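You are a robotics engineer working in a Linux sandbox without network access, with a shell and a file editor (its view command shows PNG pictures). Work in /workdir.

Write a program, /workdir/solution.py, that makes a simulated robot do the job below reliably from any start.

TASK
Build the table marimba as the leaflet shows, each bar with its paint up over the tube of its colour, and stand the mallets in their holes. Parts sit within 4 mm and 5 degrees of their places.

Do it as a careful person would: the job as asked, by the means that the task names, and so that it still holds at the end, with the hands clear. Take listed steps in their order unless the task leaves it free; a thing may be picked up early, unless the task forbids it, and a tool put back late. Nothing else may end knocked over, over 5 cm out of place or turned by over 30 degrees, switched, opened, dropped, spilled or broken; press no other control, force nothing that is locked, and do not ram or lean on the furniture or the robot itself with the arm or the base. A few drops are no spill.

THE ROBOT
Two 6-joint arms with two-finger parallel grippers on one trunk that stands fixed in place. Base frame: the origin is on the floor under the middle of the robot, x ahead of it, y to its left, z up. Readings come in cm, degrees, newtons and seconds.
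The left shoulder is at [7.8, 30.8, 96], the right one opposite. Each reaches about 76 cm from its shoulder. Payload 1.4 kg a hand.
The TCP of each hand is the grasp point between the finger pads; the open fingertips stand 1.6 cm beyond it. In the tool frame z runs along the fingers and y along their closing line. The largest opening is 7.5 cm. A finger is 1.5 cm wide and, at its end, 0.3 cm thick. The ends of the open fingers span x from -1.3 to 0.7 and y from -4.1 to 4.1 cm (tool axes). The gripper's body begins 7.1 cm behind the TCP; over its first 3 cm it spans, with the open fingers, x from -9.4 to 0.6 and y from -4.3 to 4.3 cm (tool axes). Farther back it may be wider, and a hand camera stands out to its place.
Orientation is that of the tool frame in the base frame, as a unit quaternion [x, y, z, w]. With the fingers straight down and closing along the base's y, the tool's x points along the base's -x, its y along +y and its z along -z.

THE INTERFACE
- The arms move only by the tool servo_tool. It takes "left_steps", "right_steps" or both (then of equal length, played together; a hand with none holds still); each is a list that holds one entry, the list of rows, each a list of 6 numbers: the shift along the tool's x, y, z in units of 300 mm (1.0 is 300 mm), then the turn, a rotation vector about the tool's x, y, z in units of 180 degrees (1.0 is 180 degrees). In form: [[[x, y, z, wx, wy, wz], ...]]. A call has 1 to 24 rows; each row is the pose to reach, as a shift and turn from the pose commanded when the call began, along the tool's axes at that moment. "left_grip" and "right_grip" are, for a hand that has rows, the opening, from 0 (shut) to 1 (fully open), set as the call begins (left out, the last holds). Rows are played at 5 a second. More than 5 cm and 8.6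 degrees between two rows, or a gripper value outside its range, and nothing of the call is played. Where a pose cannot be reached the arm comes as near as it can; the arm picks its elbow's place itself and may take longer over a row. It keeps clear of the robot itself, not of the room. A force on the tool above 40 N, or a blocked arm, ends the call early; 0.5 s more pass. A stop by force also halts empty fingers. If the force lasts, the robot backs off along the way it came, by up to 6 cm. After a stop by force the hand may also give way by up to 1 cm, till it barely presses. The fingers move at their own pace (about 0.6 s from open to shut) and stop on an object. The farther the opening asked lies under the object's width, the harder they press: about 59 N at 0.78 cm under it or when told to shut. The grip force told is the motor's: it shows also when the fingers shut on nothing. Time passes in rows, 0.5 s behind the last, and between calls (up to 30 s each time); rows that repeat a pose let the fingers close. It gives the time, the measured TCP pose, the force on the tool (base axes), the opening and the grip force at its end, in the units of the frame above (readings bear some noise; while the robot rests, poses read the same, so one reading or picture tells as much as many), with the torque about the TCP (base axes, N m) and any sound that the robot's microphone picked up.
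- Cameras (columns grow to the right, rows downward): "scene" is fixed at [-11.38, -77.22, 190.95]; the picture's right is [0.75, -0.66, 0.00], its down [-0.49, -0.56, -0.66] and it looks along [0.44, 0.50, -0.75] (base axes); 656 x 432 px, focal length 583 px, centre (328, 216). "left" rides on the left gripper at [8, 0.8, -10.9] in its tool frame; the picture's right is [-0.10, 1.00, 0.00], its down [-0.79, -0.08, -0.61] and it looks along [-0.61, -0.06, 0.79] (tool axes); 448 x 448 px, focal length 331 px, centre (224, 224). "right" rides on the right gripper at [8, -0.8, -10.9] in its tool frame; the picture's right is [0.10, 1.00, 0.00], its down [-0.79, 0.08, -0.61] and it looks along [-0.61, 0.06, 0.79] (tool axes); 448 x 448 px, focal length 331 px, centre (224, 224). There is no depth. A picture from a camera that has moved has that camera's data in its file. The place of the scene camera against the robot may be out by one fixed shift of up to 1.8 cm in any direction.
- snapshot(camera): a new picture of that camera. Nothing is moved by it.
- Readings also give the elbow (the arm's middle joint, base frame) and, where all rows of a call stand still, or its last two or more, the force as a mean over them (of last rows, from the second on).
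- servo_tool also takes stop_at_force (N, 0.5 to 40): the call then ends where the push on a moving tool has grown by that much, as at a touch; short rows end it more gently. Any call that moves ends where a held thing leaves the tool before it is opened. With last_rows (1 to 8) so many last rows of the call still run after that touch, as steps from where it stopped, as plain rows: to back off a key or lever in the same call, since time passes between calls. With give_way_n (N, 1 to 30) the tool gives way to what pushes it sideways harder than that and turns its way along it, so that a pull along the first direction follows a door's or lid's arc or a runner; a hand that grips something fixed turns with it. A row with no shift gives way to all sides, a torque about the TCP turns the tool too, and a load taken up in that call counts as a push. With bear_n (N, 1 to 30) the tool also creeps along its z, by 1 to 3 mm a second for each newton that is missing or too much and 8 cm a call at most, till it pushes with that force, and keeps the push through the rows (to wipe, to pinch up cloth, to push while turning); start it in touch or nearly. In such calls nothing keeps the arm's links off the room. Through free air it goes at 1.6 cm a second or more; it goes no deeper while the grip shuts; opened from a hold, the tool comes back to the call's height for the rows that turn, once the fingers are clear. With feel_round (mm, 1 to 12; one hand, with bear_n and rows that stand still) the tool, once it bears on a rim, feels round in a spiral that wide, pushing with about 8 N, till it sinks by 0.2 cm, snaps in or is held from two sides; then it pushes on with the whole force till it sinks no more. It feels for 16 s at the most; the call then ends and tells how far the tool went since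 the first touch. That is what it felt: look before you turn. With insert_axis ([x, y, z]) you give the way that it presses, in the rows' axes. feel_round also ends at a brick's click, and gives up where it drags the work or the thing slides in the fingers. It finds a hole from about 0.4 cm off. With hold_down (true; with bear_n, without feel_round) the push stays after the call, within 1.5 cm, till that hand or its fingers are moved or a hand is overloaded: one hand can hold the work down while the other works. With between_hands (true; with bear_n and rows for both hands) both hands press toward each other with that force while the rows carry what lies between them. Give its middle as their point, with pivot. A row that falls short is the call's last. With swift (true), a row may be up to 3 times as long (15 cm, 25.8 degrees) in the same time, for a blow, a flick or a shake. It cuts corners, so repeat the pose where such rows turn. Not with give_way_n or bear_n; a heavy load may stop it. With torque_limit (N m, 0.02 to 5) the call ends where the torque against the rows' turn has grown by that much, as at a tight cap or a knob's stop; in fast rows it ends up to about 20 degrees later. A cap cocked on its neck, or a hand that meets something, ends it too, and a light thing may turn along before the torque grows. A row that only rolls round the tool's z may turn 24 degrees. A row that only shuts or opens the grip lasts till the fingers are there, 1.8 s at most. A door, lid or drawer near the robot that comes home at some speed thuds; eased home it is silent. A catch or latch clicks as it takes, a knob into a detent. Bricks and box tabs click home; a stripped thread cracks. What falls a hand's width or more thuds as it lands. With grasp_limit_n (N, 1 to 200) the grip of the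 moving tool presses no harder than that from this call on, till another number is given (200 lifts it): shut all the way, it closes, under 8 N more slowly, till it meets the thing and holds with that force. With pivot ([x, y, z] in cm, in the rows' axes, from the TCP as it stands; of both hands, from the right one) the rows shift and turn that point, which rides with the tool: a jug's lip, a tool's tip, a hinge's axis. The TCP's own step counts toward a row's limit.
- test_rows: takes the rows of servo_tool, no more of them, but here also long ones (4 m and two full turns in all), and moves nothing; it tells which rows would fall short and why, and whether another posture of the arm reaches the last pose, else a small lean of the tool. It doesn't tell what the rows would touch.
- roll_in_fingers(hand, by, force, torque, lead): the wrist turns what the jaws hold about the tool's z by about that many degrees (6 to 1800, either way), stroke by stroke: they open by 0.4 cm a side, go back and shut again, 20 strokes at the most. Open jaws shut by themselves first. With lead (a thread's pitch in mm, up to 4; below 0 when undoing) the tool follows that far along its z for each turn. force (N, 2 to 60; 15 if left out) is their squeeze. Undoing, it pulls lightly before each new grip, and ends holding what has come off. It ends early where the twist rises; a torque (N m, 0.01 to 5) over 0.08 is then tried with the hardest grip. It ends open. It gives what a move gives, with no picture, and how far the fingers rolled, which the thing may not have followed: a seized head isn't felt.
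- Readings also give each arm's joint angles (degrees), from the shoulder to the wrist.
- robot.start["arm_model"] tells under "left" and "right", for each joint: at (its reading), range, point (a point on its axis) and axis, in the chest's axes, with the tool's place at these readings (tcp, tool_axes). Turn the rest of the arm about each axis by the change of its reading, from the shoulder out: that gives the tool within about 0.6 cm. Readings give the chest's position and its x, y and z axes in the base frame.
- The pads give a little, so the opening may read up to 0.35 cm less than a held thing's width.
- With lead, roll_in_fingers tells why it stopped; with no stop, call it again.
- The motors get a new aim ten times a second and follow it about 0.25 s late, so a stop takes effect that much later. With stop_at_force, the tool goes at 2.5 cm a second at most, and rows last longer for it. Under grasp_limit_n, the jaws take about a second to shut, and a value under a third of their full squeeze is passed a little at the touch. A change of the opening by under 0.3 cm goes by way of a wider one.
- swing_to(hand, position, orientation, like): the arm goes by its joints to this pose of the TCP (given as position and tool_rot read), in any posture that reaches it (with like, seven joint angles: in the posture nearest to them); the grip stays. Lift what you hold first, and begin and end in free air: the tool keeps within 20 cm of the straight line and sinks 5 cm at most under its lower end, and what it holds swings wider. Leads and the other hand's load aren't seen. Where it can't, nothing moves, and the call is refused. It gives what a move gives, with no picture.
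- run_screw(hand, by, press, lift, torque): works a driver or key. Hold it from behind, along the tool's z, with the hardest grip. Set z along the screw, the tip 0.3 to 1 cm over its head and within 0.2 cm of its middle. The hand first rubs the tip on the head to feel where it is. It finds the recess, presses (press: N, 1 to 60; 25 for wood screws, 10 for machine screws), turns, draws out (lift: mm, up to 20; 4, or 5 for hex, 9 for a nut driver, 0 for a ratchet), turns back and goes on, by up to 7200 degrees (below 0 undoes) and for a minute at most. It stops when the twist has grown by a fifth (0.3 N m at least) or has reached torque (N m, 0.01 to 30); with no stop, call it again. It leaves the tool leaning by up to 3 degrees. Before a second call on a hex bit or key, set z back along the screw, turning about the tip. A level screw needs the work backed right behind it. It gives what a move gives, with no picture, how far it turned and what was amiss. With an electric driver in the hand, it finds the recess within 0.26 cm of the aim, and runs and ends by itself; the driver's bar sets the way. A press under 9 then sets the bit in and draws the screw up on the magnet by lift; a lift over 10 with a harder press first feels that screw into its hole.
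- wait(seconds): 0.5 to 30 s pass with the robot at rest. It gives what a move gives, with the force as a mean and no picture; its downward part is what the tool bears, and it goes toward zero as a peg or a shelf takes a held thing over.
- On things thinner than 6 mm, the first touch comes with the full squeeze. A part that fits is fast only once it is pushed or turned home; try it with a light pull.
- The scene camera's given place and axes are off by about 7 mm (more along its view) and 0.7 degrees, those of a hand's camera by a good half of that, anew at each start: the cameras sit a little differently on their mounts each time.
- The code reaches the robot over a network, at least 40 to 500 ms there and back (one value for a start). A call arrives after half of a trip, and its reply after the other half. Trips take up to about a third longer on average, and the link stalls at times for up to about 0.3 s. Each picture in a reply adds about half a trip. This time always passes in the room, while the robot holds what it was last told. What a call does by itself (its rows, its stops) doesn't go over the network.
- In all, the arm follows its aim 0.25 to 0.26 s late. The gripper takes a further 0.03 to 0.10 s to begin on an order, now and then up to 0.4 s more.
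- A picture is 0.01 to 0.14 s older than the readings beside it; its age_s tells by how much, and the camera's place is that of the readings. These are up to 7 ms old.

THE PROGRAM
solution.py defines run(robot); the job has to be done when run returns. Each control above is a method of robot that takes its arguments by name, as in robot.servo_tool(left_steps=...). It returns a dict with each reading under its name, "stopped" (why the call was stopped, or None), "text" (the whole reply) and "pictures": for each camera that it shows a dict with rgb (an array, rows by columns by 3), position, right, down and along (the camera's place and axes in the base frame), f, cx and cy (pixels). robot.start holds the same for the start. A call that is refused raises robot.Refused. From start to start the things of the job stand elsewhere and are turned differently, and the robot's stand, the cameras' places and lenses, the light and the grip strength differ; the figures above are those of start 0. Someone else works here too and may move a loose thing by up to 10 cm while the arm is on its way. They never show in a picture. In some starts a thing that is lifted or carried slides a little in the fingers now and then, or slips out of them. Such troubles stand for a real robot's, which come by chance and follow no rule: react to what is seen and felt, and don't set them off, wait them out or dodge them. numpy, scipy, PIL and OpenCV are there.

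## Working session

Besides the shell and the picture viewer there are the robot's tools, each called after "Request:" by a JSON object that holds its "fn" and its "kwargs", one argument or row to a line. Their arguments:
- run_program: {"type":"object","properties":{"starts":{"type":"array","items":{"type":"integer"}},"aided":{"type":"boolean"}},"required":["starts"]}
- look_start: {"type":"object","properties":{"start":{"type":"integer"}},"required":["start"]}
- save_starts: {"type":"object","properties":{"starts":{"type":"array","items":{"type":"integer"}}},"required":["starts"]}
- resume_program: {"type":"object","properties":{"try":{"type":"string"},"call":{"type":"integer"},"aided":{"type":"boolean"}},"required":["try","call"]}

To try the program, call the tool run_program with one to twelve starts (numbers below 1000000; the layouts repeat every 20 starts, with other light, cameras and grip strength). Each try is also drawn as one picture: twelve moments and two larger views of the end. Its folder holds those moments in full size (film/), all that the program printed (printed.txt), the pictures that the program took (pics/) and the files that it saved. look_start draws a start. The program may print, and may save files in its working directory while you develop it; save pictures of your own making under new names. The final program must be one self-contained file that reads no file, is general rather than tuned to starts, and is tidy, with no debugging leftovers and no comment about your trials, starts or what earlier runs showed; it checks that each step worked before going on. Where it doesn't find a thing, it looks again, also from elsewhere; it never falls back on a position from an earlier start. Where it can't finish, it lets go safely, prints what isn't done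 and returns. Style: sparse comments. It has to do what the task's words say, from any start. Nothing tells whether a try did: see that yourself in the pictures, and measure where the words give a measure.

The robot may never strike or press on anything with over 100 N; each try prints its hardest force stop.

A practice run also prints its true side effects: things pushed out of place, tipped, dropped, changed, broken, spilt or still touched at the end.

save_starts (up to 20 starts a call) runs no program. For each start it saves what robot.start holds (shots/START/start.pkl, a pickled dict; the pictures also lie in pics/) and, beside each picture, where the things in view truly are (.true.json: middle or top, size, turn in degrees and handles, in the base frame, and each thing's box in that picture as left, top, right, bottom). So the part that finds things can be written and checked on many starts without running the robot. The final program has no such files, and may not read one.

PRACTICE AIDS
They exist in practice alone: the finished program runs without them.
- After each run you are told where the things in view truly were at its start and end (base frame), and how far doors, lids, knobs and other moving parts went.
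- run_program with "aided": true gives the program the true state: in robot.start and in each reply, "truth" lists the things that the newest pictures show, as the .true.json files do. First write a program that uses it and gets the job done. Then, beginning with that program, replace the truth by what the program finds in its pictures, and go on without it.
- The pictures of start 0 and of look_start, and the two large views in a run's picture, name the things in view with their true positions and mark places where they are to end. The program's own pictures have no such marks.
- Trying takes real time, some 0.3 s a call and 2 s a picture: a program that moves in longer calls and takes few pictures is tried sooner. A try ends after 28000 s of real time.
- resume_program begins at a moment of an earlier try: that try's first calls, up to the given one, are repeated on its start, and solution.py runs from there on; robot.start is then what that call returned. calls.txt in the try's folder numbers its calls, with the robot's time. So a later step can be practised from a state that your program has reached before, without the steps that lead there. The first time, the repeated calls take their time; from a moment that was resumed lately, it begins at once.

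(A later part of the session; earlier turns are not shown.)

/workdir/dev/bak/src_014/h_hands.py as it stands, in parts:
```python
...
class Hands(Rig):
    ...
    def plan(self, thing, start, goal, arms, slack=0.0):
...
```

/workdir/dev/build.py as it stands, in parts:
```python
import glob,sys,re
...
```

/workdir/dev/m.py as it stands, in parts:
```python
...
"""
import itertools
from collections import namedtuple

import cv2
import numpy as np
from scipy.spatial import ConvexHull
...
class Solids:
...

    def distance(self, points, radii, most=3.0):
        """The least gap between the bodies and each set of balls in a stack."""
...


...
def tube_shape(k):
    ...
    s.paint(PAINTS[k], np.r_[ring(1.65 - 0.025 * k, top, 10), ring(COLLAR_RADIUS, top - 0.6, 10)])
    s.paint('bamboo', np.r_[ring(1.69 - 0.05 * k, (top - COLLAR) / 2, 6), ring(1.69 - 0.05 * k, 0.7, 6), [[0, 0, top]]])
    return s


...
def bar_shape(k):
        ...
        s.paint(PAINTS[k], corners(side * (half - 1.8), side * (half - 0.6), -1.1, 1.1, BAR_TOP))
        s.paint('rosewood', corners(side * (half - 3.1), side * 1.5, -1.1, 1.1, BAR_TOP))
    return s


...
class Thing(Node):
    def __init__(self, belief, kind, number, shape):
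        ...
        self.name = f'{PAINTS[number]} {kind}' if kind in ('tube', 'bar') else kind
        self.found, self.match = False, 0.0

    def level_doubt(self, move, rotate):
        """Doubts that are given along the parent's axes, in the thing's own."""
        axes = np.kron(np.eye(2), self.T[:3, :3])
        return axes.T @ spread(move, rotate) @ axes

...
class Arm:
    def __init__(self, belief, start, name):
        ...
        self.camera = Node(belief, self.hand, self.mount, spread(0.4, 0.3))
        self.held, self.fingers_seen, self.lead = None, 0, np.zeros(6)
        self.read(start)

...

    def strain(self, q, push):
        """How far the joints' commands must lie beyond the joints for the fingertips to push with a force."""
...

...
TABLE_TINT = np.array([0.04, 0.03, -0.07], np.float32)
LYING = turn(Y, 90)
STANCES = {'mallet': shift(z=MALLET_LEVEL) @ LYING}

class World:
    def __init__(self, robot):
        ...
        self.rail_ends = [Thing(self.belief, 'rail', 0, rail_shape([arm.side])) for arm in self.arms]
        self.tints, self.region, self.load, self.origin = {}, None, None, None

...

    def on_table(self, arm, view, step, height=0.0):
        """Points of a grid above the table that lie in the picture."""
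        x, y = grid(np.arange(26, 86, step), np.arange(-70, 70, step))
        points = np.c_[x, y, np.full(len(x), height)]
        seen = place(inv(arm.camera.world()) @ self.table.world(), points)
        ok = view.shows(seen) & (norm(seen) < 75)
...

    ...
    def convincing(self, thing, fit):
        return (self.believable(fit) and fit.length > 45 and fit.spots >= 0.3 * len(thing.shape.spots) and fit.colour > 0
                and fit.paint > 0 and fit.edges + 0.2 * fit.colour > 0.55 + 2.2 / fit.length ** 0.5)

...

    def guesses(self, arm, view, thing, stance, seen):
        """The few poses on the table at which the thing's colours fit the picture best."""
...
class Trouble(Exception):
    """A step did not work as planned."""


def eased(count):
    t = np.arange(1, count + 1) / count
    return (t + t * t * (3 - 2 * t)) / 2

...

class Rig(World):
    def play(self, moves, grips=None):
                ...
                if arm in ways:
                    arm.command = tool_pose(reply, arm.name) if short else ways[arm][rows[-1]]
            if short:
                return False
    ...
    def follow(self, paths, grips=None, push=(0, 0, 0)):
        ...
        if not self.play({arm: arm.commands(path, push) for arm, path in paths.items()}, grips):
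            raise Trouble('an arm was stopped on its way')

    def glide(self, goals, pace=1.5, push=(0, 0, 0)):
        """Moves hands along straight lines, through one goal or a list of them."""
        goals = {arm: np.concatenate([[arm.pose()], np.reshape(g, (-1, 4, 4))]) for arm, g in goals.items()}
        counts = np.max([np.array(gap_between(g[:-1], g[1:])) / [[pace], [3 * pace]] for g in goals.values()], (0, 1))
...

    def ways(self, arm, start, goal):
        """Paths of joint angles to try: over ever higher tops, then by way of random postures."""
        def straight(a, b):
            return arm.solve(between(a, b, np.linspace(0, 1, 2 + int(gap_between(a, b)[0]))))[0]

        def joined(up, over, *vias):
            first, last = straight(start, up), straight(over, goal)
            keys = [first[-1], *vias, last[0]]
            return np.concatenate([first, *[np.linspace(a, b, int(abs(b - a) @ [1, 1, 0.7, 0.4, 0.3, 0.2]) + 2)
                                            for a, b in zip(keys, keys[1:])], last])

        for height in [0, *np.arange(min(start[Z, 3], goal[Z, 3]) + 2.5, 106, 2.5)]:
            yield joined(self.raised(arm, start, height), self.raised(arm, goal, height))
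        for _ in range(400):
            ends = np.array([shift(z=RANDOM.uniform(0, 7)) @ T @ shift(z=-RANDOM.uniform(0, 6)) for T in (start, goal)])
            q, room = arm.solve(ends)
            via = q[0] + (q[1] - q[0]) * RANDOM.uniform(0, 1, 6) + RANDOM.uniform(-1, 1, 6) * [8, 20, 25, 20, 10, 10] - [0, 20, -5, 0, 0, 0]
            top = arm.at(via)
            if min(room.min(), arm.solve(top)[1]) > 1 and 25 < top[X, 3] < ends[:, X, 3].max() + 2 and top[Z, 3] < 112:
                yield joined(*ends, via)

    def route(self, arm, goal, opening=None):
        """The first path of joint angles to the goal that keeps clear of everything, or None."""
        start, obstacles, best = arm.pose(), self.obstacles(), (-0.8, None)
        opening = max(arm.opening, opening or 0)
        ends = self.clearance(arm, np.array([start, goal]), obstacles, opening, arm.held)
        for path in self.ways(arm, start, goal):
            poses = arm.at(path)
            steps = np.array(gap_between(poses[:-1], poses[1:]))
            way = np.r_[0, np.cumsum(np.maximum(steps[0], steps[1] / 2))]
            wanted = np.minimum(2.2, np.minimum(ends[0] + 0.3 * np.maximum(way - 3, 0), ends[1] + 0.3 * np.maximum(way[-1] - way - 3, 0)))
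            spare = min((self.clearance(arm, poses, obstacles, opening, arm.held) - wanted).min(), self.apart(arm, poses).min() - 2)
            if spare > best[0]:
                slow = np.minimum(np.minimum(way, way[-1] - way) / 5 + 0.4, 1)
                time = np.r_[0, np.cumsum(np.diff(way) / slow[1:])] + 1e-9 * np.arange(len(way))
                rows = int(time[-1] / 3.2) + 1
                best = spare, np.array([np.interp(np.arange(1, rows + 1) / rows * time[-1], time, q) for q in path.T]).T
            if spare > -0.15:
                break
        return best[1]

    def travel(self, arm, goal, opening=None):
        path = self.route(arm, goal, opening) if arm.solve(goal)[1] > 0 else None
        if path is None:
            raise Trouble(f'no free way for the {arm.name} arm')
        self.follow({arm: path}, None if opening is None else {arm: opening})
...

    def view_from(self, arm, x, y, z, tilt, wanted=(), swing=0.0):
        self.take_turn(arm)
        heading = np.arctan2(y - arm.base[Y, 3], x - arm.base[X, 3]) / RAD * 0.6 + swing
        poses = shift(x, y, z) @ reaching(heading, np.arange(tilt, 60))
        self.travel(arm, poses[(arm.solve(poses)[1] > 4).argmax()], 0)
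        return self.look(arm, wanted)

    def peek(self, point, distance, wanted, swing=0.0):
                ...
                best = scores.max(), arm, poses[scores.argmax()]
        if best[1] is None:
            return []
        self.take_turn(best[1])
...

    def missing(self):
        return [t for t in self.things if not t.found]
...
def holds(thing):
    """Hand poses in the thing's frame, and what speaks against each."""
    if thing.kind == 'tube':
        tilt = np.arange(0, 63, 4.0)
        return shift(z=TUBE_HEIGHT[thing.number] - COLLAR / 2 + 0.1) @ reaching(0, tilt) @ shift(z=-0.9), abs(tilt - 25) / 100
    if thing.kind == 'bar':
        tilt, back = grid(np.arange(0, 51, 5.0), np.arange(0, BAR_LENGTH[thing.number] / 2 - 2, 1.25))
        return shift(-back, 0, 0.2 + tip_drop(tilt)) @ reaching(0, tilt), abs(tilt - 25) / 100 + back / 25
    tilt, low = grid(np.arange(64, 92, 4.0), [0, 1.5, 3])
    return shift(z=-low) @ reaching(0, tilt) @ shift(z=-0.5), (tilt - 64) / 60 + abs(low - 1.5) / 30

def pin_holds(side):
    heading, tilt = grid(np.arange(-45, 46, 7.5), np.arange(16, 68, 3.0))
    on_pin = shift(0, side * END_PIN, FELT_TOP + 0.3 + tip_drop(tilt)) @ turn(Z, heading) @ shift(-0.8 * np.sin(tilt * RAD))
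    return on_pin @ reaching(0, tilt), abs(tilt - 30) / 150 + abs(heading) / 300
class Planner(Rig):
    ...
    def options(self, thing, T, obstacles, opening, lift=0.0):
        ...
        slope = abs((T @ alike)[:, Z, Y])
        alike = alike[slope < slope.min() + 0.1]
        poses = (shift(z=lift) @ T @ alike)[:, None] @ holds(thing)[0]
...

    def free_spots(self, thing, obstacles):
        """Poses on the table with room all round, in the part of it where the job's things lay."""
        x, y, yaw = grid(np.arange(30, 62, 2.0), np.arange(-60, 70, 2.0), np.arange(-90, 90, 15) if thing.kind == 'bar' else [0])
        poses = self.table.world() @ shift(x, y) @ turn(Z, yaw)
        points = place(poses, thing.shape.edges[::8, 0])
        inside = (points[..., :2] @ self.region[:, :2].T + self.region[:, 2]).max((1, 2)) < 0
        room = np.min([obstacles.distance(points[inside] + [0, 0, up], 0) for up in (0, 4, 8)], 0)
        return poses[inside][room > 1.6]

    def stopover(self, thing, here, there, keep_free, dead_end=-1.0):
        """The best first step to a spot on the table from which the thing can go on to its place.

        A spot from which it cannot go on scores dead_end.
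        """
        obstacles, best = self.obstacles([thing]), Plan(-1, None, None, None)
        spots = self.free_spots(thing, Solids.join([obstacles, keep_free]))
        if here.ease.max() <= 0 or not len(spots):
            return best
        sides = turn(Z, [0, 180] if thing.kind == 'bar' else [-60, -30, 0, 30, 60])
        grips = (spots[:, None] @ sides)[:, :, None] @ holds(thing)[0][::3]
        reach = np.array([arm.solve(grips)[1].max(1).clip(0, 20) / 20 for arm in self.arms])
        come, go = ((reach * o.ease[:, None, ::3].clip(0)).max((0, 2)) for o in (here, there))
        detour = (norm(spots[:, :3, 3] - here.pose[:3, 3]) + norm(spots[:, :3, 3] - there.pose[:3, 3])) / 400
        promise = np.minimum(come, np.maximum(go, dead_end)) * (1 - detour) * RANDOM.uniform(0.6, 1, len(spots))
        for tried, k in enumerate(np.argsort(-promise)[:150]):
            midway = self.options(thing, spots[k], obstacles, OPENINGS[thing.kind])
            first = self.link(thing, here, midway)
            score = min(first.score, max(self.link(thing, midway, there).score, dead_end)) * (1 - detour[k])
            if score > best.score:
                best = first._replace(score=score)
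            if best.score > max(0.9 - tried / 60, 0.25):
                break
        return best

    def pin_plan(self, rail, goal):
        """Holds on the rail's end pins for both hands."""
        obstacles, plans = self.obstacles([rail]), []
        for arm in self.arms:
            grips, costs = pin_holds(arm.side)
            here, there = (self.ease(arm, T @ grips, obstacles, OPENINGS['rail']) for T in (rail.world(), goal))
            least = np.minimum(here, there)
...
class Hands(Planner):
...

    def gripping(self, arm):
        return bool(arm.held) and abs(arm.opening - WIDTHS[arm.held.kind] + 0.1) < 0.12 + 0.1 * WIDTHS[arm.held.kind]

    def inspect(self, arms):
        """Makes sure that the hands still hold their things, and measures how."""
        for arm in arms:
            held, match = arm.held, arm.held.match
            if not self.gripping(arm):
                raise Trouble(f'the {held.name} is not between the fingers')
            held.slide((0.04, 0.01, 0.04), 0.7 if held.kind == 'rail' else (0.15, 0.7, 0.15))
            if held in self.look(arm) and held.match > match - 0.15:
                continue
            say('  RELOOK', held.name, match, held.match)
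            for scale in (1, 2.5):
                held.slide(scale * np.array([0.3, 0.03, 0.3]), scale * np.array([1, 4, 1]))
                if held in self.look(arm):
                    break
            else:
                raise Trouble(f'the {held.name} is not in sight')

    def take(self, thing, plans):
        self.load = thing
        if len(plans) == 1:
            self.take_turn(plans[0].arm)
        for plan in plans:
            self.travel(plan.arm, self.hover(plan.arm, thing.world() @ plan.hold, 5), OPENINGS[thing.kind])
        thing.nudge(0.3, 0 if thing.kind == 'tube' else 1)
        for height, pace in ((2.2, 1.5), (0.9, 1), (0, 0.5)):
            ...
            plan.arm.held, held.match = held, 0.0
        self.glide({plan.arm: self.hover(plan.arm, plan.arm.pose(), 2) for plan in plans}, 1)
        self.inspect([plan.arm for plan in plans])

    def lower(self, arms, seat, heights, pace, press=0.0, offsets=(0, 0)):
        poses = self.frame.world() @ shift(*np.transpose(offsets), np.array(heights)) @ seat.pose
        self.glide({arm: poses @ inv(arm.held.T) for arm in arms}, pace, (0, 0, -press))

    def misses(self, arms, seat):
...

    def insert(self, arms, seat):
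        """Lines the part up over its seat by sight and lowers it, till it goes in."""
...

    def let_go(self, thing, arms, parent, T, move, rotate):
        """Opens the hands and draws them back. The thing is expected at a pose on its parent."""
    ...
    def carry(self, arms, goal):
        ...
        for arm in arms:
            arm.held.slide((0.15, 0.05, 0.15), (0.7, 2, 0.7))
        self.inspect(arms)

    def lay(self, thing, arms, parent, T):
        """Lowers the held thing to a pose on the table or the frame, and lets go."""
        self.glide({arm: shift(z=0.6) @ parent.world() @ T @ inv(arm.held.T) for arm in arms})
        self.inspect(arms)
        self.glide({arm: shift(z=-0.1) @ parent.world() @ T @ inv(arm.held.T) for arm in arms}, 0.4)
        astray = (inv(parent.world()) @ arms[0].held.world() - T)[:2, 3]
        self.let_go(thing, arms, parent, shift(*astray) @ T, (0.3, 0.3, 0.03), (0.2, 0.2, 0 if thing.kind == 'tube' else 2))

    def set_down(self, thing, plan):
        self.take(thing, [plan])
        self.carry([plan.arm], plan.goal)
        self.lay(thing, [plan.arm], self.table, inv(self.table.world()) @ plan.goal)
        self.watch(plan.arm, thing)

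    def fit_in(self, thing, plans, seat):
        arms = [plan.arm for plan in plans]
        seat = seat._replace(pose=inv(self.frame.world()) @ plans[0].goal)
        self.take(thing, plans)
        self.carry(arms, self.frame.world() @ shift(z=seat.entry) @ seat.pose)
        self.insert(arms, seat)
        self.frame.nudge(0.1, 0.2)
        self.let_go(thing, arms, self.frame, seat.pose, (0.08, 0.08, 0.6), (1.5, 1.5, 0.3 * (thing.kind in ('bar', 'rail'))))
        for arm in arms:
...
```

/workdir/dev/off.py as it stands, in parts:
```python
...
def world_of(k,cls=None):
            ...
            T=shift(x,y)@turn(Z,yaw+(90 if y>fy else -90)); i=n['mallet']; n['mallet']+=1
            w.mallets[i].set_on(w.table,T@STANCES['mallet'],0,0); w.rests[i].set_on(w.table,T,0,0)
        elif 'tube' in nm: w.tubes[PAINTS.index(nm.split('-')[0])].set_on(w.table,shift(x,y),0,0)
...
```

View /workdir/tmp/a.png

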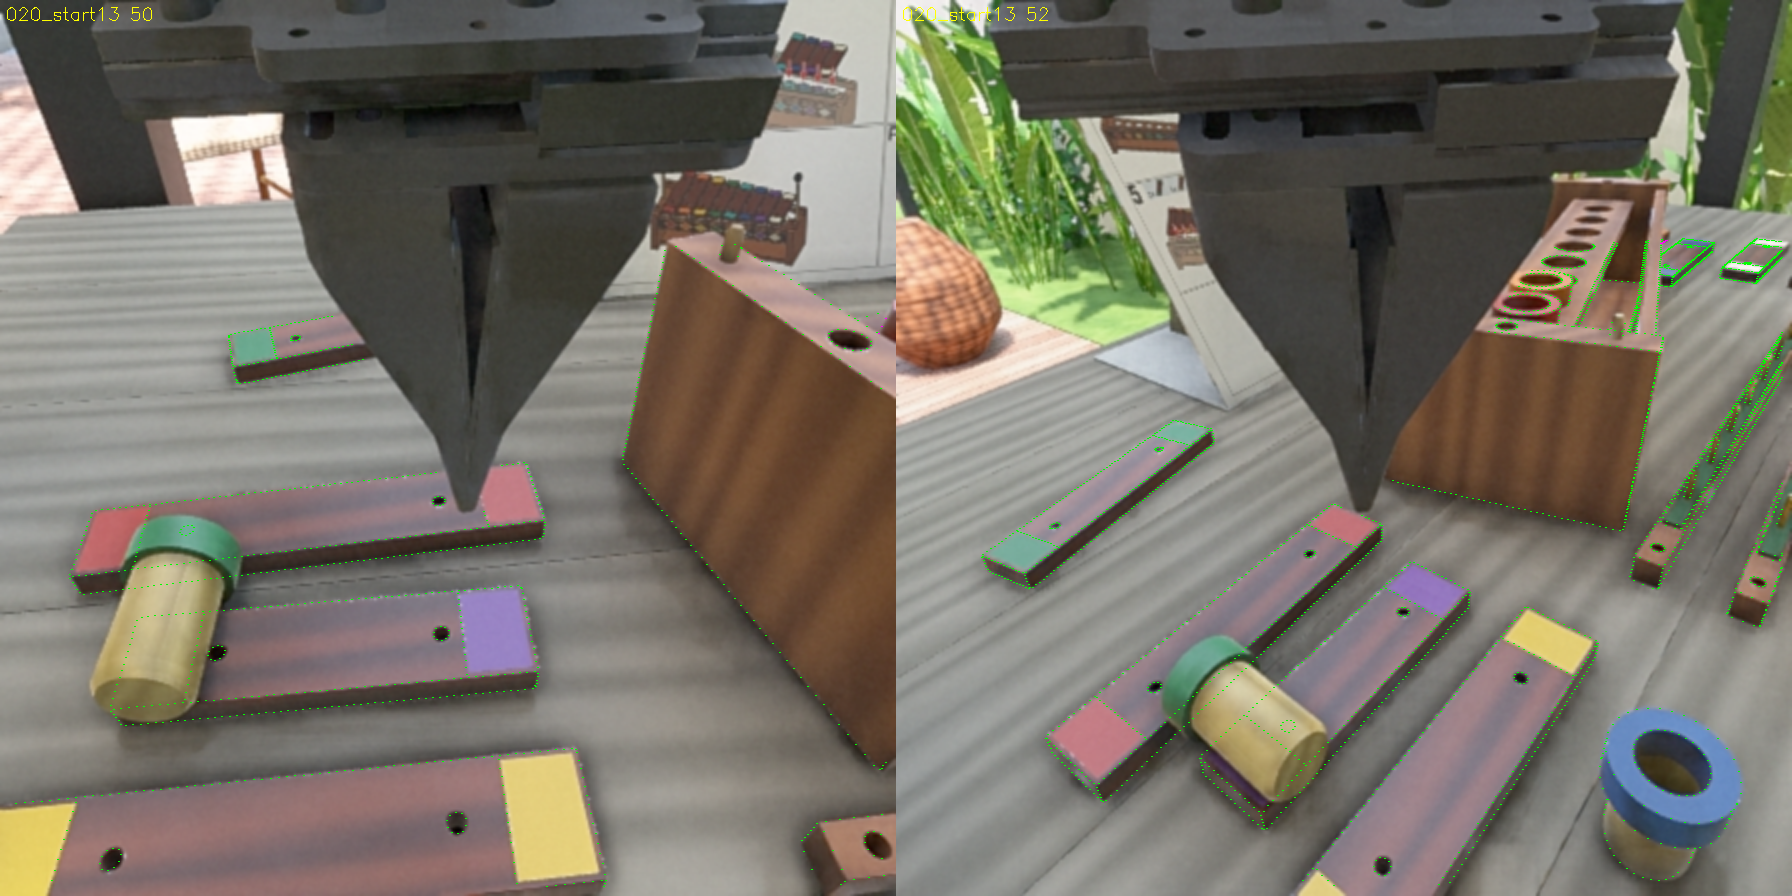

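```bash
cd /workdir/dev; cat ed.py; cat > e_.py <<'E'
from ed import *
sub('a','import itertools\nfrom collections import namedtuple\n','import itertools\nfrom collections import namedtuple\nfrom contextlib import suppress\nfrom functools import partial\n')
# shapes
sub('b','''    def distance(self, points, radii, most=3.0):''','''    def tops(self, points):
        """The height of the highest body over each point (x, y), or 0."""
        top = np.zeros(len(points))
        for planes, ball in zip(self.planes, self.balls):
            i = np.nonzero(norm(points - ball[:2]) < ball[3])[0]
            rate = np.where(abs(planes[:, Z]) < 1e-6, 1e-6, planes[:, Z])
            z = -(points[i] @ planes[:, :2].T + planes[:, 3]) / rate
            high, low = np.where(rate > 0, z, 99).min(1), np.where(rate < 0, z, -99).max(1)
            top[i] = np.maximum(top[i], high * (high > low))
        return top

    def distance(self, points, radii, most=3.0):''')
sub('b','''ring(1.69 - 0.05 * k, 0.7, 6), [[0, 0, top]]])''','''ring(1.69 - 0.05 * k, 0.7, 6), ring(0.8, 0, 3), [[0, 0, top]]])''')
sub('b','''        s.paint('rosewood', corners(side * (half - 3.1), side * 1.5, -1.1, 1.1, BAR_TOP))
''','''        s.paint('rosewood', np.r_[corners(side * (half - 3.1), side * 1.5, -1.1, 1.1, BAR_TOP),
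                                  corners(side * (half - 0.8), side * 2.5, -1.1, 1.1, 0)])
''')
# belief
sub('d','''self.found, self.match = False, 0.0''','''self.found, self.fallen, self.match = False, False, 0.0''')
sub('d','''        axes = np.kron(np.eye(2), self.T[:3, :3])
''','''        axes = np.kron(np.eye(2), self.T[:3, :3]) * [1, 1, 1, 1, 1, self.kind not in ('tube', 'mallet')]
''')
# arm
sub('e','''self.held, self.fingers_seen, self.lead = None, 0, np.zeros(6)''','''self.held, self.fingers_seen, self.lead, self.gain = None, 0, np.zeros(6), 0.3''')
sub('e','''    def strain(self, q, push):''','''    def trim(self, q):
        """Rows are relative: a steady miss of the aim means that the robot's command differs from the one noted here."""
        miss = log(inv(forward(self.base, q)) @ self.joints.world())
        self.command = self.command @ exp(self.gain * np.clip(miss, -1.5, 1.5))
        self.gain = max(0.6 * self.gain, 0.2)

    def strain(self, q, push):''')
# world
cut('f','LYING = turn(Y, 90)','class World:','''ON_REST = shift(z=MALLET_LEVEL) @ turn(Y, 90)
YAWS = {'frame': np.arange(-40, 41, 4), 'tube': np.arange(0, 360, 15), 'rail': np.arange(-90, 90, 2)}
TUMBLES = {  # how a part may lie after a fall
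    'tube': turn(Y, [0, 180, 25, 60, 85, 110, 150]),
    'mallet': turn(Y, [88, 70, 110, 50, 130]),
    'bar': turn(Y, [0, 0, 0, 18, 18, 42, 42]) @ turn(X, [0, 180, 90, 0, 180, 0, 180]),
    'rail': turn(X, [0, 0, 0, 15, -15]) @ turn(Y, [0, 90, -90, 0, 0]),
}


''')
sub('f','''    def on_table(self, arm, view, step, height=0.0):
        """Points of a grid above the table that lie in the picture."""
        x, y = grid(np.arange(26, 86, step), np.arange(-70, 70, step))
        points = np.c_[x, y, np.full(len(x), height)]
''','''    def relief(self, but):
        """A function that gives the height of what stands on the table at points (x, y)."""
        solids = Solids.join([t.shape.solids.moved(inv(self.table.world()) @ t.world()) for t in self.known([but])])
        heights = solids.tops(np.c_[tuple(grid(np.arange(0, 110, 0.5), np.arange(-95, 95, 0.5)))]).reshape(220, 380)
        return lambda x, y: heights[(2 * x + 0.5).astype(int), (2 * y + 190.5).astype(int)]

    def on_table(self, arm, view, step, height=lambda x, y: 0 * x):
        """Points of a grid above the table that lie in the picture."""
        x, y = grid(np.arange(24, 86, step), np.arange(-70, 70, step))
        points = np.c_[x, y, height(x, y)]
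''')
sub('f','''fit.spots >= 0.3 * len(thing.shape.spots) and fit.colour > 0
                and fit.paint > 0 and''','''fit.spots >= 0.24 * len(thing.shape.spots) and fit.colour > 0
                and (fit.paint > 0 or fit.paint == 0 and thing.fallen) and''')
cut('f','    def guesses(self',None,'''    def guesses(self, arm, view, thing, stance, seen, relief=None):
        """The few poses at which the thing's colours fit the picture best: on the table, or resting on a relief."""
        camera, shape = inv(self.table.world()) @ arm.camera.world(), thing.shape
        round_one = thing.kind == 'tube' and abs(stance[Z, Z]) > 0.99
        height = relief or (lambda x, y: np.full(len(x), shape.spots[:, Z].max() * round_one))
        points = self.on_table(arm, view, 0.5 if round_one else 0.8, height)[0]
        points = points[norm(points - camera[:3, 3]) < (70 if thing is self.frame else 55)]
        if len(points) and not relief:
            taken = Solids.join([t.shape.fences.moved(inv(self.table.world()) @ t.world()) for t in seen if t.kind == thing.kind])
            points = points[taken.distance((points * [1, 1, 0] + stance[:3, 3] + [0, 0, 0.3])[:, None], 0) > 1]
        x, y, _ = points.T
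        grow = 7 if thing is self.frame else 1
        places = shift(x, y) @ turn(Z, np.arctan2(y - camera[Y, 3], x - camera[X, 3]) / RAD * round_one)
        found = []
        for T in turn(Z, [0] if round_one else YAWS.get(thing.kind, np.arange(0, 360, 6))) @ stance:
            far_off = shift(150, 0, -250) @ T
            spots = np.nonzero(~shape.solids.moved(far_off).hide(place(far_off, shape.spots)))[0]
            rare = spots[shape.colours[spots] == shape.colours[spots[:1]]] if thing is not self.frame else spots
            poses = places @ T
            if relief:
                under = place(T, np.r_[shape.spots, shape.skin[:8]])
                poses[:, Z, 3] += (relief(x[:, None] + under[:, X], y[:, None] + under[:, Y]) - under[:, Z]).max(1)
            poses = inv(camera) @ poses
            poses = poses[view.colour_score(shape, rare[::max(1, len(rare) // 4)], poses, grow) > 0.5]
            scores = (view.colour_score(shape, spots, poses, grow) + 0.3 * view.colour_score(shape, spots, poses).clip(0)) / max(len(spots), 8)
            found += zip(scores[scores > 0.3], poses[scores > 0.3])
        poses, best = camera @ np.reshape([T for _, T in sorted(found, key=lambda f: -f[0])], (-1, 4, 4)), []
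        while len(poses) and len(best) < 3:
            best.append(poses[0])
            poses = poses[norm(poses[:, :2, 3] - poses[0, :2, 3]) > 2]
        return best

    def candidates(self, arm, view, thing, seen):
        """Where the thing may be: each time what it is on, its pose there, and the doubt about its place and attitude."""
        stance = ON_REST if thing.kind == 'mallet' else np.eye(4)
        for T in self.guesses(arm, view, thing, stance, seen):
            yield self.table, T, (3, 3, 0.03), (0.2, 0.2, 10)
        if thing.fallen:
            for k in range(8 if thing.kind in ('tube', 'bar') else 2):
                seat = seat_of(thing.kind, k).pose
                yield self.frame, shift(z=TUBE_HEIGHT[k] - TUBE_HEIGHT[thing.number]) @ seat if thing.kind == 'tube' else seat, (0.15, 0.15, 0.7), 2
            relief = self.relief(thing)
            for stance in TUMBLES[thing.kind]:
                for T in self.guesses(arm, view, thing, stance, seen, relief):
                    yield self.table, T, (3, 3, 0.8), 12

    def crowded(self, thing, T):
        """Whether another thing is already at the pose."""
        middle = place(T, thing.shape.solids.balls[:1, :3])
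        return any(t.kind == thing.kind and norm(t.world()[:3, 3] - T[:3, 3]) < 1.1
                   or thing.fallen and t.shape.solids.moved(t.world()).distance(middle[None], 0)[0] < -0.1 for t in self.known([thing]))

    def seek(self, arm, view, thing, seen):
        """Looks for the thing anywhere in the picture."""
        eye = inv(arm.camera.world())
        others = Solids.join([view.fingers] + [t.shape.solids.moved(eye @ t.world()) for t in seen])
        before, best = (thing.parent, thing.T, thing.found, self.belief.P.copy()), (0, None, None)
        for candidate in self.candidates(arm, view, thing, seen):
            thing.set_on(*candidate)
            fit = view.fit(thing.shape, eye @ thing.world(), self.belief.link(thing, arm.camera)[1], others, seeded=True)
            if self.convincing(thing, fit) and not self.crowded(thing, thing.world() @ exp(fit.twist)):
                score = fit.edges + 0.4 * fit.colour - 0.1 * (np.max(candidate[3]) > 10)
                best = max(best, (score, candidate, fit), key=lambda b: b[0])
        thing.parent, thing.T, thing.found, self.belief.P = before
        if best[1]:
            thing.set_on(*best[1])
            self.belief.learn(*self.belief.link(thing, arm.camera), best[2])
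            return best[2]
''')
E
python e_.py; sed -i "s/STANCES\['mallet'\]/ON_REST/" off.py; python build.py; cat > q6.py <<'E'
exec(open('/workdir/dev/pv.py').read().split("if __name__")[0])
ims=[]
for n in (50,51,52):
    w,a,v,d=load('020_start13',n,'before'); t=w.tubes[3]; t.fallen=True
    t0=time.time(); seen=w.digest(a,v,[t]); print(n,f'{time.time()-t0:.1f}s',t in seen,t.world()[:3,3],t.world()[:3,2],place(t.world(),[0,0,2.93])); print(fits_text(w,v,seen))
    eye=inv(a.camera.world())
    ims.append(overlay(v,[(t.shape,eye@t.world(),w.blinds(a,v,t),(255,0,0))],1))
mont(ims,'/workdir/tmp/a.png',3,1)
E
python q6.py
```

```text
def sub(f,a,b,n=1):
    import glob
    f=glob.glob(f'/workdir/dev/src/{f}*')[0] if len(f)==1 else '/workdir/dev/'+f
    s=open(f).read(); assert a in s,(f,a); open(f,'w').write(s.replace(a,b,n))
def cut(f,a,b,new):
    """replaces from a up to (not including) b"""
    import glob
    f=glob.glob(f'/workdir/dev/src/{f}*')[0] if len(f)==1 else '/workdir/dev/'+f
    s=open(f).read(); i=s.index(a); j=s.index(b,i+1) if b else len(s); open(f,'w').write(s[:i]+new+s[j:])
50 0.6s True [55.68 38.87 76.83] [ 1.   -0.08  0.02] [58.61 38.65 76.87]
+frame 136 e0.97 c0.0/0.0/0 s1 | +yellow bar 132 e0.94 c1.0/1.0/11 s2 | +purple bar 218 e0.77 c0.1/0.0/16 s1 | +red bar 207 e0.80 c0.8/1.0/14 s1 | +rail 25 e0.89 c1.0/1.0/2 s0 | +green bar 60 e0.93 c1.0/1.0/7 s0 | ?+green tube 99 e0.93 c0.5/0.5/16 s0 | ?+green tube 102 e0.73 c0.6/0.6/16 s2 | ?+green tube 102 e0.70 c0.6/0.6/16 s7
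51 0.7s True [55.65 38.83 76.91] [ 1.   -0.09  0.02] [58.57 38.58 76.97]
+frame 271 e0.92 c0.9/0.9/4 s1 | +blue tube 73 e0.97 c1.0/1.0/18 s0 | +red tube 63 e0.99 c0.2/0.3/14 s0 | +yellow bar 203 e0.75 c1.0/1.0/16 s0 | +purple bar 153 e0.77 c0.4/0.0/16 s0 | +red bar 157 e0.85 c0.8/0.8/16 s0 | +green bar 43 e0.94 c1.0/1.0/6 s0 | ?+green tube 53 e0.65 c-1.0/-1.0/12 s0 | ?+green tube 69 e0.93 c0.5/0.4/16 s7 | ?+green tube 79 e0.52 c-0.1/-0.1/23 s1 | ?+green tube 69 e0.94 c0.4/0.3/16 s0 | ?+green tube 69 e0.93 c0.5/0.3/16 s5 | ?+green tube 54 e0.75 c0.4/0.4/13 s17 | ?+green tube 71 e0.82 c0.5/0.3/16 s5 | ?+green tube 73 e0.66 c0.4/0.3/16 s4 | ?+green tube 69 e0.91 c0.5/0.3/16 s5
52 0.6s True [55.75 38.85 76.73] [ 1.   -0.06  0.03] [58.68 38.67 76.81]
+frame 229 e0.89 c1.0/1.0/7 s1 | +yellow bar 154 e0.82 c1.0/1.0/11 s1 | +blue tube 101 e0.96 c0.7/0.7/22 s0 | +purple bar 176 e0.71 c-0.1/0.0/16 s0 | +red bar 195 e0.81 c0.7/1.0/16 s0 | +red tube 30 e0.99 c0.5/0.7/11 s0 | +green bar 127 e0.89 c0.9/1.0/16 s0 | +orange tube 26 e0.89 c0.5/0.6/10 s0 | +rail 73 e0.97 c1.0/1.0/7 s0 | +rail 229 e0.76 c0.0/1.0/18 s0 | +blue bar 37 e0.91 c0.8/0.7/13 s0 | +white bar 41 e0.92 c0.3/1.0/16 s0 | ?+green tube 29 e0.99 c-1.0/-1.0/10 s0 | ?+green tube 24 e0.82 c-1.0/-1.0/9 s0 | ?+green tube 25 e0.56 c-1.0/-1.0/12 s0 | ?+green tube 15 e0.60 c-1.0/-1.0/6 s0 | ?+green tube 88 e0.54 c0.3/0.0/17 s1 | ?+green tube 91 e0.92 c0.3/0.4/17 s0
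```

View /workdir/tmp/a.png

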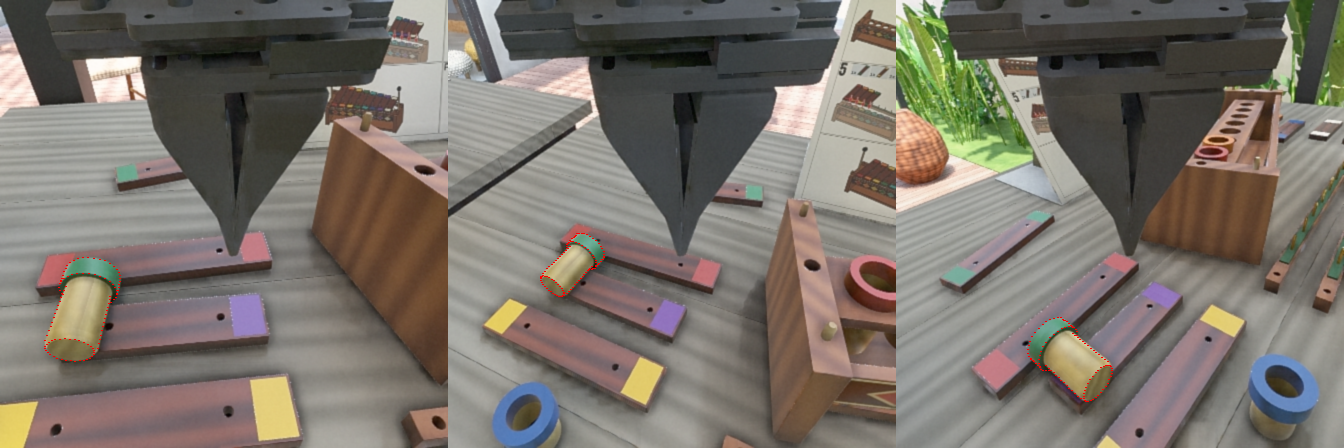

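```bash
cd /workdir/dev; cat > e_.py <<'E'
from ed import *
sub('g','''                    arm.command = tool_pose(reply, arm.name) if short else ways[arm][rows[-1]]
''','''                    arm.command, arm.gain = (tool_pose(reply, arm.name), 0.8) if short else (ways[arm][rows[-1]], arm.gain)
''')
sub('g','''            raise Trouble('an arm was stopped on its way')
''','''            raise Trouble('an arm was stopped on its way')
        for arm, path in paths.items():
            if not np.any(push) and not (arm.held and len(paths) > 1):
                arm.trim(path[-1])
''')
cut('g','    def ways(self','    def travel(self','''    def ways(self, arm, start, goal):
        """Paths of joint angles over ever higher tops."""
        def straight(a, b):
            return arm.solve(between(a, b, np.linspace(0, 1, 2 + int(gap_between(a, b)[0]))))[0]

        for height in [0, *np.arange(min(start[Z, 3], goal[Z, 3]) + 2.5, 106, 2.5)]:
            up, down = straight(start, self.raised(arm, start, height)), straight(self.raised(arm, goal, height), goal)
            yield np.r_[up, np.linspace(up[-1], down[0], int(abs(down[0] - up[-1]) @ [1, 1, 0.7, 0.4, 0.3, 0.2]) + 2), down]

    def lack(self, arm, path, obstacles, opening):
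        """The room that the arm lacks at each point of a path. Near the ends it may be as close to things as it is there."""
        poses = arm.at(path)
        way, (x, _, z) = mileage(poses), poses[:, :3, 3].T
        gaps, room = self.clearance(arm, poses, obstacles, opening, arm.held), arm.solve(poses)[1]
        wanted = np.minimum(gaps[0] + 0.3 * np.maximum(way - 3, 0), gaps[-1] + 0.3 * np.maximum(way[-1] - way - 3, 0)).clip(None, 2.2)
        lacks = (wanted - gaps, 2 - self.apart(arm, poses), min(room[0], room[-1], 1) - 0.5 - room,
                 x - max(x[0], x[-1], self.frame.T[X, 3]) - 3, min(x[0], x[-1], 25) - x, z - 114)
        return np.max(lacks, 0).clip(0)

    def route(self, arm, goal, opening=None):
        """A path of joint angles to the goal that keeps clear of everything, or None. The best plain path is bent till it does."""
        judge = partial(self.lack, arm, obstacles=self.obstacles(), opening=max(arm.opening, opening or 0))
        best, lack = None, np.array([np.inf])
        for path in self.ways(arm, arm.pose(), goal):
            best, lack = min((best, lack), (path, judge(path)), key=lambda p: (p[1] ** 2).sum())
            if lack.max() < 0.15:
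                break
        t = np.linspace(0, 1, len(best))
        for _ in range(250):
            if lack.max() < 0.15:
                break
            worst, width = np.clip(RANDOM.choice(t, p=lack / lack.sum()), 0.03, 0.97), RANDOM.uniform(0.15, 0.7)
            bump = np.interp(t, [max(worst - width, 0), worst, min(worst + width, 1)], [0, 1, 0])
            path = best + np.outer(bump, RANDOM.normal(size=6) * [3, 4, 6, 6, 5, 8] * RANDOM.uniform(0.3, 1.3))
            best, lack = min((best, lack), (path, judge(path)), key=lambda p: (p[1] ** 2).sum())
        if lack.max() < 0.9:
            way = mileage(arm.at(best))
            slow = np.minimum(np.minimum(way, way[-1] - way) / 5 + 0.4, 1)
            time = np.r_[0, np.cumsum(np.diff(way) / slow[1:])] + 1e-9 * np.arange(len(way))
            rows = int(time[-1] / 3.2) + 1
            return np.array([np.interp(np.arange(1, rows + 1) / rows * time[-1], time, q) for q in best.T]).T

''')
sub('g','''class Rig(World):''','''def mileage(poses):
    shifts, turns = gap_between(poses[:-1], poses[1:])
    return np.r_[0, np.cumsum(np.maximum(shifts, turns / 2))]


class Rig(World):''')
sub('g','''    def view_from(self, arm, x, y, z, tilt, wanted=(), swing=0.0):
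        self.take_turn(arm)
        heading = np.arctan2(y - arm.base[Y, 3], x - arm.base[X, 3]) / RAD * 0.6 + swing
        poses = shift(x, y, z) @ reaching(heading, np.arange(tilt, 60))
        self.travel(arm, poses[(arm.solve(poses)[1] > 4).argmax()], 0)
        return self.look(arm, wanted)
''','''    def look_from(self, arm, T, wanted):
        self.take_turn(arm)
        with suppress(Blocked):
            self.travel(arm, T, 0)
            return self.look(arm, wanted)
        return []

    def view_from(self, arm, x, y, z, tilt, wanted):
        heading = np.arctan2(y - arm.base[Y, 3], x - arm.base[X, 3]) / RAD * 0.6
        poses = shift(x, y, z) @ reaching(heading, np.arange(tilt, 60))
        return self.look_from(arm, poses[(arm.solve(poses)[1] > 4).argmax()], wanted)
''')
sub('g','''    """A step did not work as planned."""
''','''    """A step did not work as planned."""


class Blocked(Trouble):
    """There is no free way to a pose."""
''')
sub('g',"raise Trouble(f'no free way","raise Blocked(f'no free way")
cut('g','        if best[1] is None:\n            return []','    def missing','''        return self.look_from(*best[1:], wanted) if best[1] else []

    def confirm(self, thing):
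        """Looks at a fallen thing from two more sides, as one picture tells its height and slant badly."""
        middle = place(thing.world(), thing.shape.solids.balls[0, :3])
        return sum(thing in self.peek(middle, 23, [], swing) and thing.match > 0.55 for swing in (50, -50)) > 0

    def search(self, thing):
        """Looks for the thing: round where it was last, then all over the table."""
        near = [partial(self.peek, thing.world()[:3, 3], distance, [thing], swing) for distance, swing in ((26, 0), (34, 40), (34, -40))]
        far = [partial(self.view_from, *view, [thing]) for view in sum(self.viewpoints(), [])]
        for look in near * bool(thing.parent) + far:
            if thing in look() and (not thing.fallen or self.confirm(thing)):
                return
            thing.found, thing.fallen = False, thing is not self.frame
        raise Trouble(f'the {thing.name} is nowhere to be seen')

''')
# holds
cut('h',"    if thing.kind == 'tube':\n        tilt = np.arange(0, 63","    if thing.kind == 'bar':","""    if thing.kind == 'tube':
        tilt = np.r_[0:63:4.0, 68:181:8.0, -172:0:8.0]
        on_collar = shift(z=TUBE_HEIGHT[thing.number] - 0.9 + 0.3 * np.cos(tilt * RAD))
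        return on_collar @ reaching(0, tilt) @ shift(z=-0.9), np.minimum(abs(tilt - 25) / 100 + 0.15 * (tilt < 0), 0.5)
""")
cut('h',"    tilt, low = grid(np.arange(64","\n\ndef pin_holds","""    tilt, low, short = grid(np.arange(64, 96, 5.0), [0, 1.5, 3, 3.6], [0.5, 1.15])
    blind = MALLET_HALF - low > 7  # the hand's camera does not see the tip
    return shift(z=-low) @ reaching(0, tilt) @ shift(z=-short), (tilt - 64) / 120 + 0.5 * blind + (low > 3) / 20 + short / 6
""")
sub('h','slope < slope.min() + 0.1','slope < slope.min() + 0.25')
cut('h','    def free_spots','    def pin_plan','''    def free_spots(self, thing, obstacles):
        """Poses on the table with room all round, in the part of it where the job's things lay."""
        lying = {'bar': np.eye(4), 'mallet': turn(Y, 87.5), 'tube': turn(Y, 87 - 1.3 * thing.number)}[thing.kind]
        stances = turn(Z, np.arange(0, 180 if thing.kind == 'bar' else 360, 15)) @ lying
        points = thing.shape.outline(np.array([0, 99.0, 0]))[0]
        if thing.kind == 'tube':
            stances = np.r_[[np.eye(4)] * 8, stances[:len(stances) * thing.fallen]]
        stances = shift(z=-place(stances, points)[..., Z].min(1)) @ stances
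        x, y, k = grid(np.arange(30, 62, 2.0), np.arange(-60, 70, 2.0), np.arange(len(stances)))
        poses = self.table.world() @ shift(x, y) @ stances[k]
        points = place(poses, points[::8])
        inside = (points[..., :2] @ self.region[:, :2].T + self.region[:, 2]).max((1, 2)) < 0
        room = np.min([obstacles.distance(points[inside] + [0, 0, up], 0) for up in (0, 4, 8)], 0)
        return RANDOM.permutation(poses[inside][room > 1.6])[:1500]

    def stopover(self, thing, here, there, keep_free, dead_end=-1.0):
        """The best first step to a spot on the table from which the thing can go on to its place.

        A spot from which it cannot go on scores dead_end.
        """
        obstacles, best = self.obstacles([thing]), Plan(-1, None, None, None)
        spots = self.free_spots(thing, Solids.join([obstacles, keep_free]))
        if here.ease.max() <= 0 or not len(spots):
            return best
        sides = turn(Z, [-60, -30, 0, 30, 60, 180] if thing.kind == 'tube' else [0, 180])
        grips = (spots[:, None] @ sides)[:, :, None] @ holds(thing)[0][::3]
        handy = (abs(grips[..., Z, Y]) < 0.1) & (grips[..., Z, Z] < -0.6)
        reach = np.array([(arm.solve(grips)[1] * handy).max(1).clip(0, 20) / 20 for arm in self.arms])
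        come, go = ((reach * o.ease[:, None, ::3].clip(0) * (1 - holds(thing)[1][::3])).max((0, 2)) for o in (here, there))
        detour = (norm(spots[:, :3, 3] - here.pose[:3, 3]) + norm(spots[:, :3, 3] - there.pose[:3, 3])) / 400
        promise = np.minimum(come, np.maximum(go, dead_end)) * (1 - detour) * RANDOM.uniform(0.6, 1, len(spots))
        for tried, k in enumerate(np.argsort(-promise)[:150]):
            midway = self.options(thing, spots[k], obstacles, OPENINGS[thing.kind])
            first = self.link(thing, here, midway)
            score = min(first.score, max(self.link(thing, midway, there).score, dead_end)) * (1 - detour[k])
            if score > best.score:
                best = first._replace(score=score)
            if best.score > max(0.9 - tried / 60, 0.25):
                break
        return best

''')
# hands
cut('h','    def gripping(self','    def take(self','''    def inspect(self, arms):
        """Makes sure that the hands still hold their things, and measures how. Returns all that the hands' cameras saw."""
        return sum((self.inspect_hand(arm, arm.held, arm.held.match) for arm in arms), [])

    def inspect_hand(self, arm, held, match):
        if abs(arm.opening - WIDTHS[held.kind] + 0.1) > 0.12 + 0.1 * WIDTHS[held.kind]:
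            raise Trouble(f'the {held.name} is not between the fingers')
        held.slide((0.04, 0.01, 0.04), 0.7 if held.kind == 'rail' else (0.15, 0.7, 0.15))
        for scale, least in ((0, match - 0.15), (1, 0), (2.5, 0)):
            held.slide(scale * np.array([0.3, 0.03, 0.3]), scale * np.array([1, 4, 1]))
            seen = self.look(arm)
            if held in seen and held.match > least:
                return seen
            say('  RELOOK', held.name, match, held.match)
        raise Trouble(f'the {held.name} is not in sight')

    def lift(self, thing, arms, there):
        """Lifts the held thing straight up till it is clear of what it lay on or in."""
        heights = np.arange(2, 9)
        points = place(shift(z=heights) @ there, thing.shape.outline(np.array([99.0, 0, 0]))[0])
        height = heights[(self.obstacles(self.rail_ends).distance(points, 0) > 0.6).argmax()]
        self.glide({arm: self.hover(arm, arm.pose(), height) for arm in arms}, 1)

''')
sub('h',"thing.nudge(0.3, 0 if thing.kind == 'tube' else 1)","thing.nudge(0.3, 1)")
sub('h',"""        self.glide({plan.arm: self.hover(plan.arm, plan.arm.pose(), 2) for plan in plans}, 1)
""","""        self.lift(thing, [plan.arm for plan in plans], there)
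""")
sub('h','''        self.glide({arm: poses @ inv(arm.held.T) for arm in arms}, pace, (0, 0, -press))
''','''        rolls = np.array([log(inv(self.frame.world() @ seat.pose) @ arm.held.world())[3 + Y] for arm in arms])
        rolls -= rolls.mean()  # two hands cannot twist a rail
        self.glide({arm: poses @ turn(Y, roll) @ inv(arm.held.T) for arm, roll in zip(arms, rolls)}, pace, (0, 0, -press))
''')
cut('h','    def insert(self','    def let_go','''    def line_up(self, arms, seat):
        self.frame.nudge(0.05, 0.1)
        for height in (1.0, 0.65, 0.45, 0.45):
            self.lower(arms, seat, seat.entry + height, 0.5)
            self.expect_frame(self.inspect(arms))
            say('  hover', height, self.misses(arms, seat).ravel())
            if height < 1 and norm(self.misses(arms, seat)[:, :2]).max() < 0.16:
                break

    def expect_frame(self, seen):
        if not any(self.frame in (thing, thing.parent) for thing in seen):
            self.doubted.append(self.frame)
            raise Trouble('the frame is not in sight')

    def insert(self, arms, seat):
        """Lines the part up over its seat by sight and lowers it. If it won't go in, tries beside that place."""
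        for attempt, aside in enumerate([(0, 0), (0, 0), (0.35, 0), (-0.35, 0), (0, -0.3), (0, 0.3), (0.6, 0), (-0.6, 0)]):
            aim = seat._replace(pose=shift(*aside) @ seat.pose)
            self.line_up(arms, aim)
            self.lower(arms, aim, seat.entry - 0.3, 0.25)
            for offsets in ((0, 0), np.r_[ring(0.3, 0, 6)[:, :2], [[0, 0]]]):
                self.lower(arms, aim, seat.entry - 0.3, 0.4, 1.2, offsets)
                self.inspect(arms)
                say('  DOWN' if len(offsets) == 2 else '  WIGGLE', arms[0].held.name, attempt, (self.misses(arms, seat) - [0, 0, seat.entry]).ravel(), [a.force for a in arms])
                heights = self.misses(arms, seat)[:, Z]
                if heights.max() < seat.entry - 0.45:
                    self.lower(arms, seat, min(seat.release, heights.min()), 0.6, 0.0 if seat.release else 0.8)
                    say('  DEEP', self.misses(arms, seat).ravel(), [a.force for a in arms])
                    return
        raise Trouble(f'the {arms[0].held.name} does not go in')

''')
sub('h','''            arm.held.slide((0.15, 0.05, 0.15), (0.7, 2, 0.7))
        self.inspect(arms)
''','''            arm.held.slide((0.15, 0.05, 0.15), (0.7, 2, 0.7))
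''')
cut('h','    def lay(self','    def fit_in','''    def lay(self, thing, arms, parent, T):
        """Lowers the held thing to a pose on the table or the frame, and lets go."""
        for height, pace in ((0.6, 1.5), (-0.1, 0.4)):
            for arm in arms:
                self.look(arm)
            self.glide({arm: shift(z=height) @ parent.world() @ T @ inv(arm.held.T) for arm in arms}, pace)
        astray = (inv(parent.world()) @ arms[0].held.world() - T)[:2, 3]
        thing.fallen = lean_of(T) > 1 or abs(T[Z, 3]) > 0.1
        self.let_go(thing, arms, parent, shift(*astray) @ T, *((0.3, 4) if thing.fallen else ((0.3, 0.3, 0.03), (0.2, 0.2, 2))))

    def set_down(self, thing, plan):
        self.take(thing, [plan])
        self.carry([plan.arm], plan.goal)
        self.inspect([plan.arm])
        self.lay(thing, [plan.arm], self.table, inv(self.table.world()) @ plan.goal)
        self.watch(plan.arm, thing)

''')
sub('h','''        self.insert(arms, seat)
''','''        self.expect_frame(self.inspect(arms))
        self.insert(arms, seat)
''')
sub('h',"(1.5, 1.5, 0.3 * (thing.kind in ('bar', 'rail')))","(1.5, 1.5, 0.3)")
sub('h',"        self.load = thing\n","        self.load, self.doubted = thing, [thing]\n")
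sub('f',"self.tints, self.region, self.load, self.origin = {}, None, None, None","self.tints, self.region, self.load, self.origin, self.doubted = {}, None, None, None, []")
E
python e_.py; python build.py
```

```text
(no output)
```

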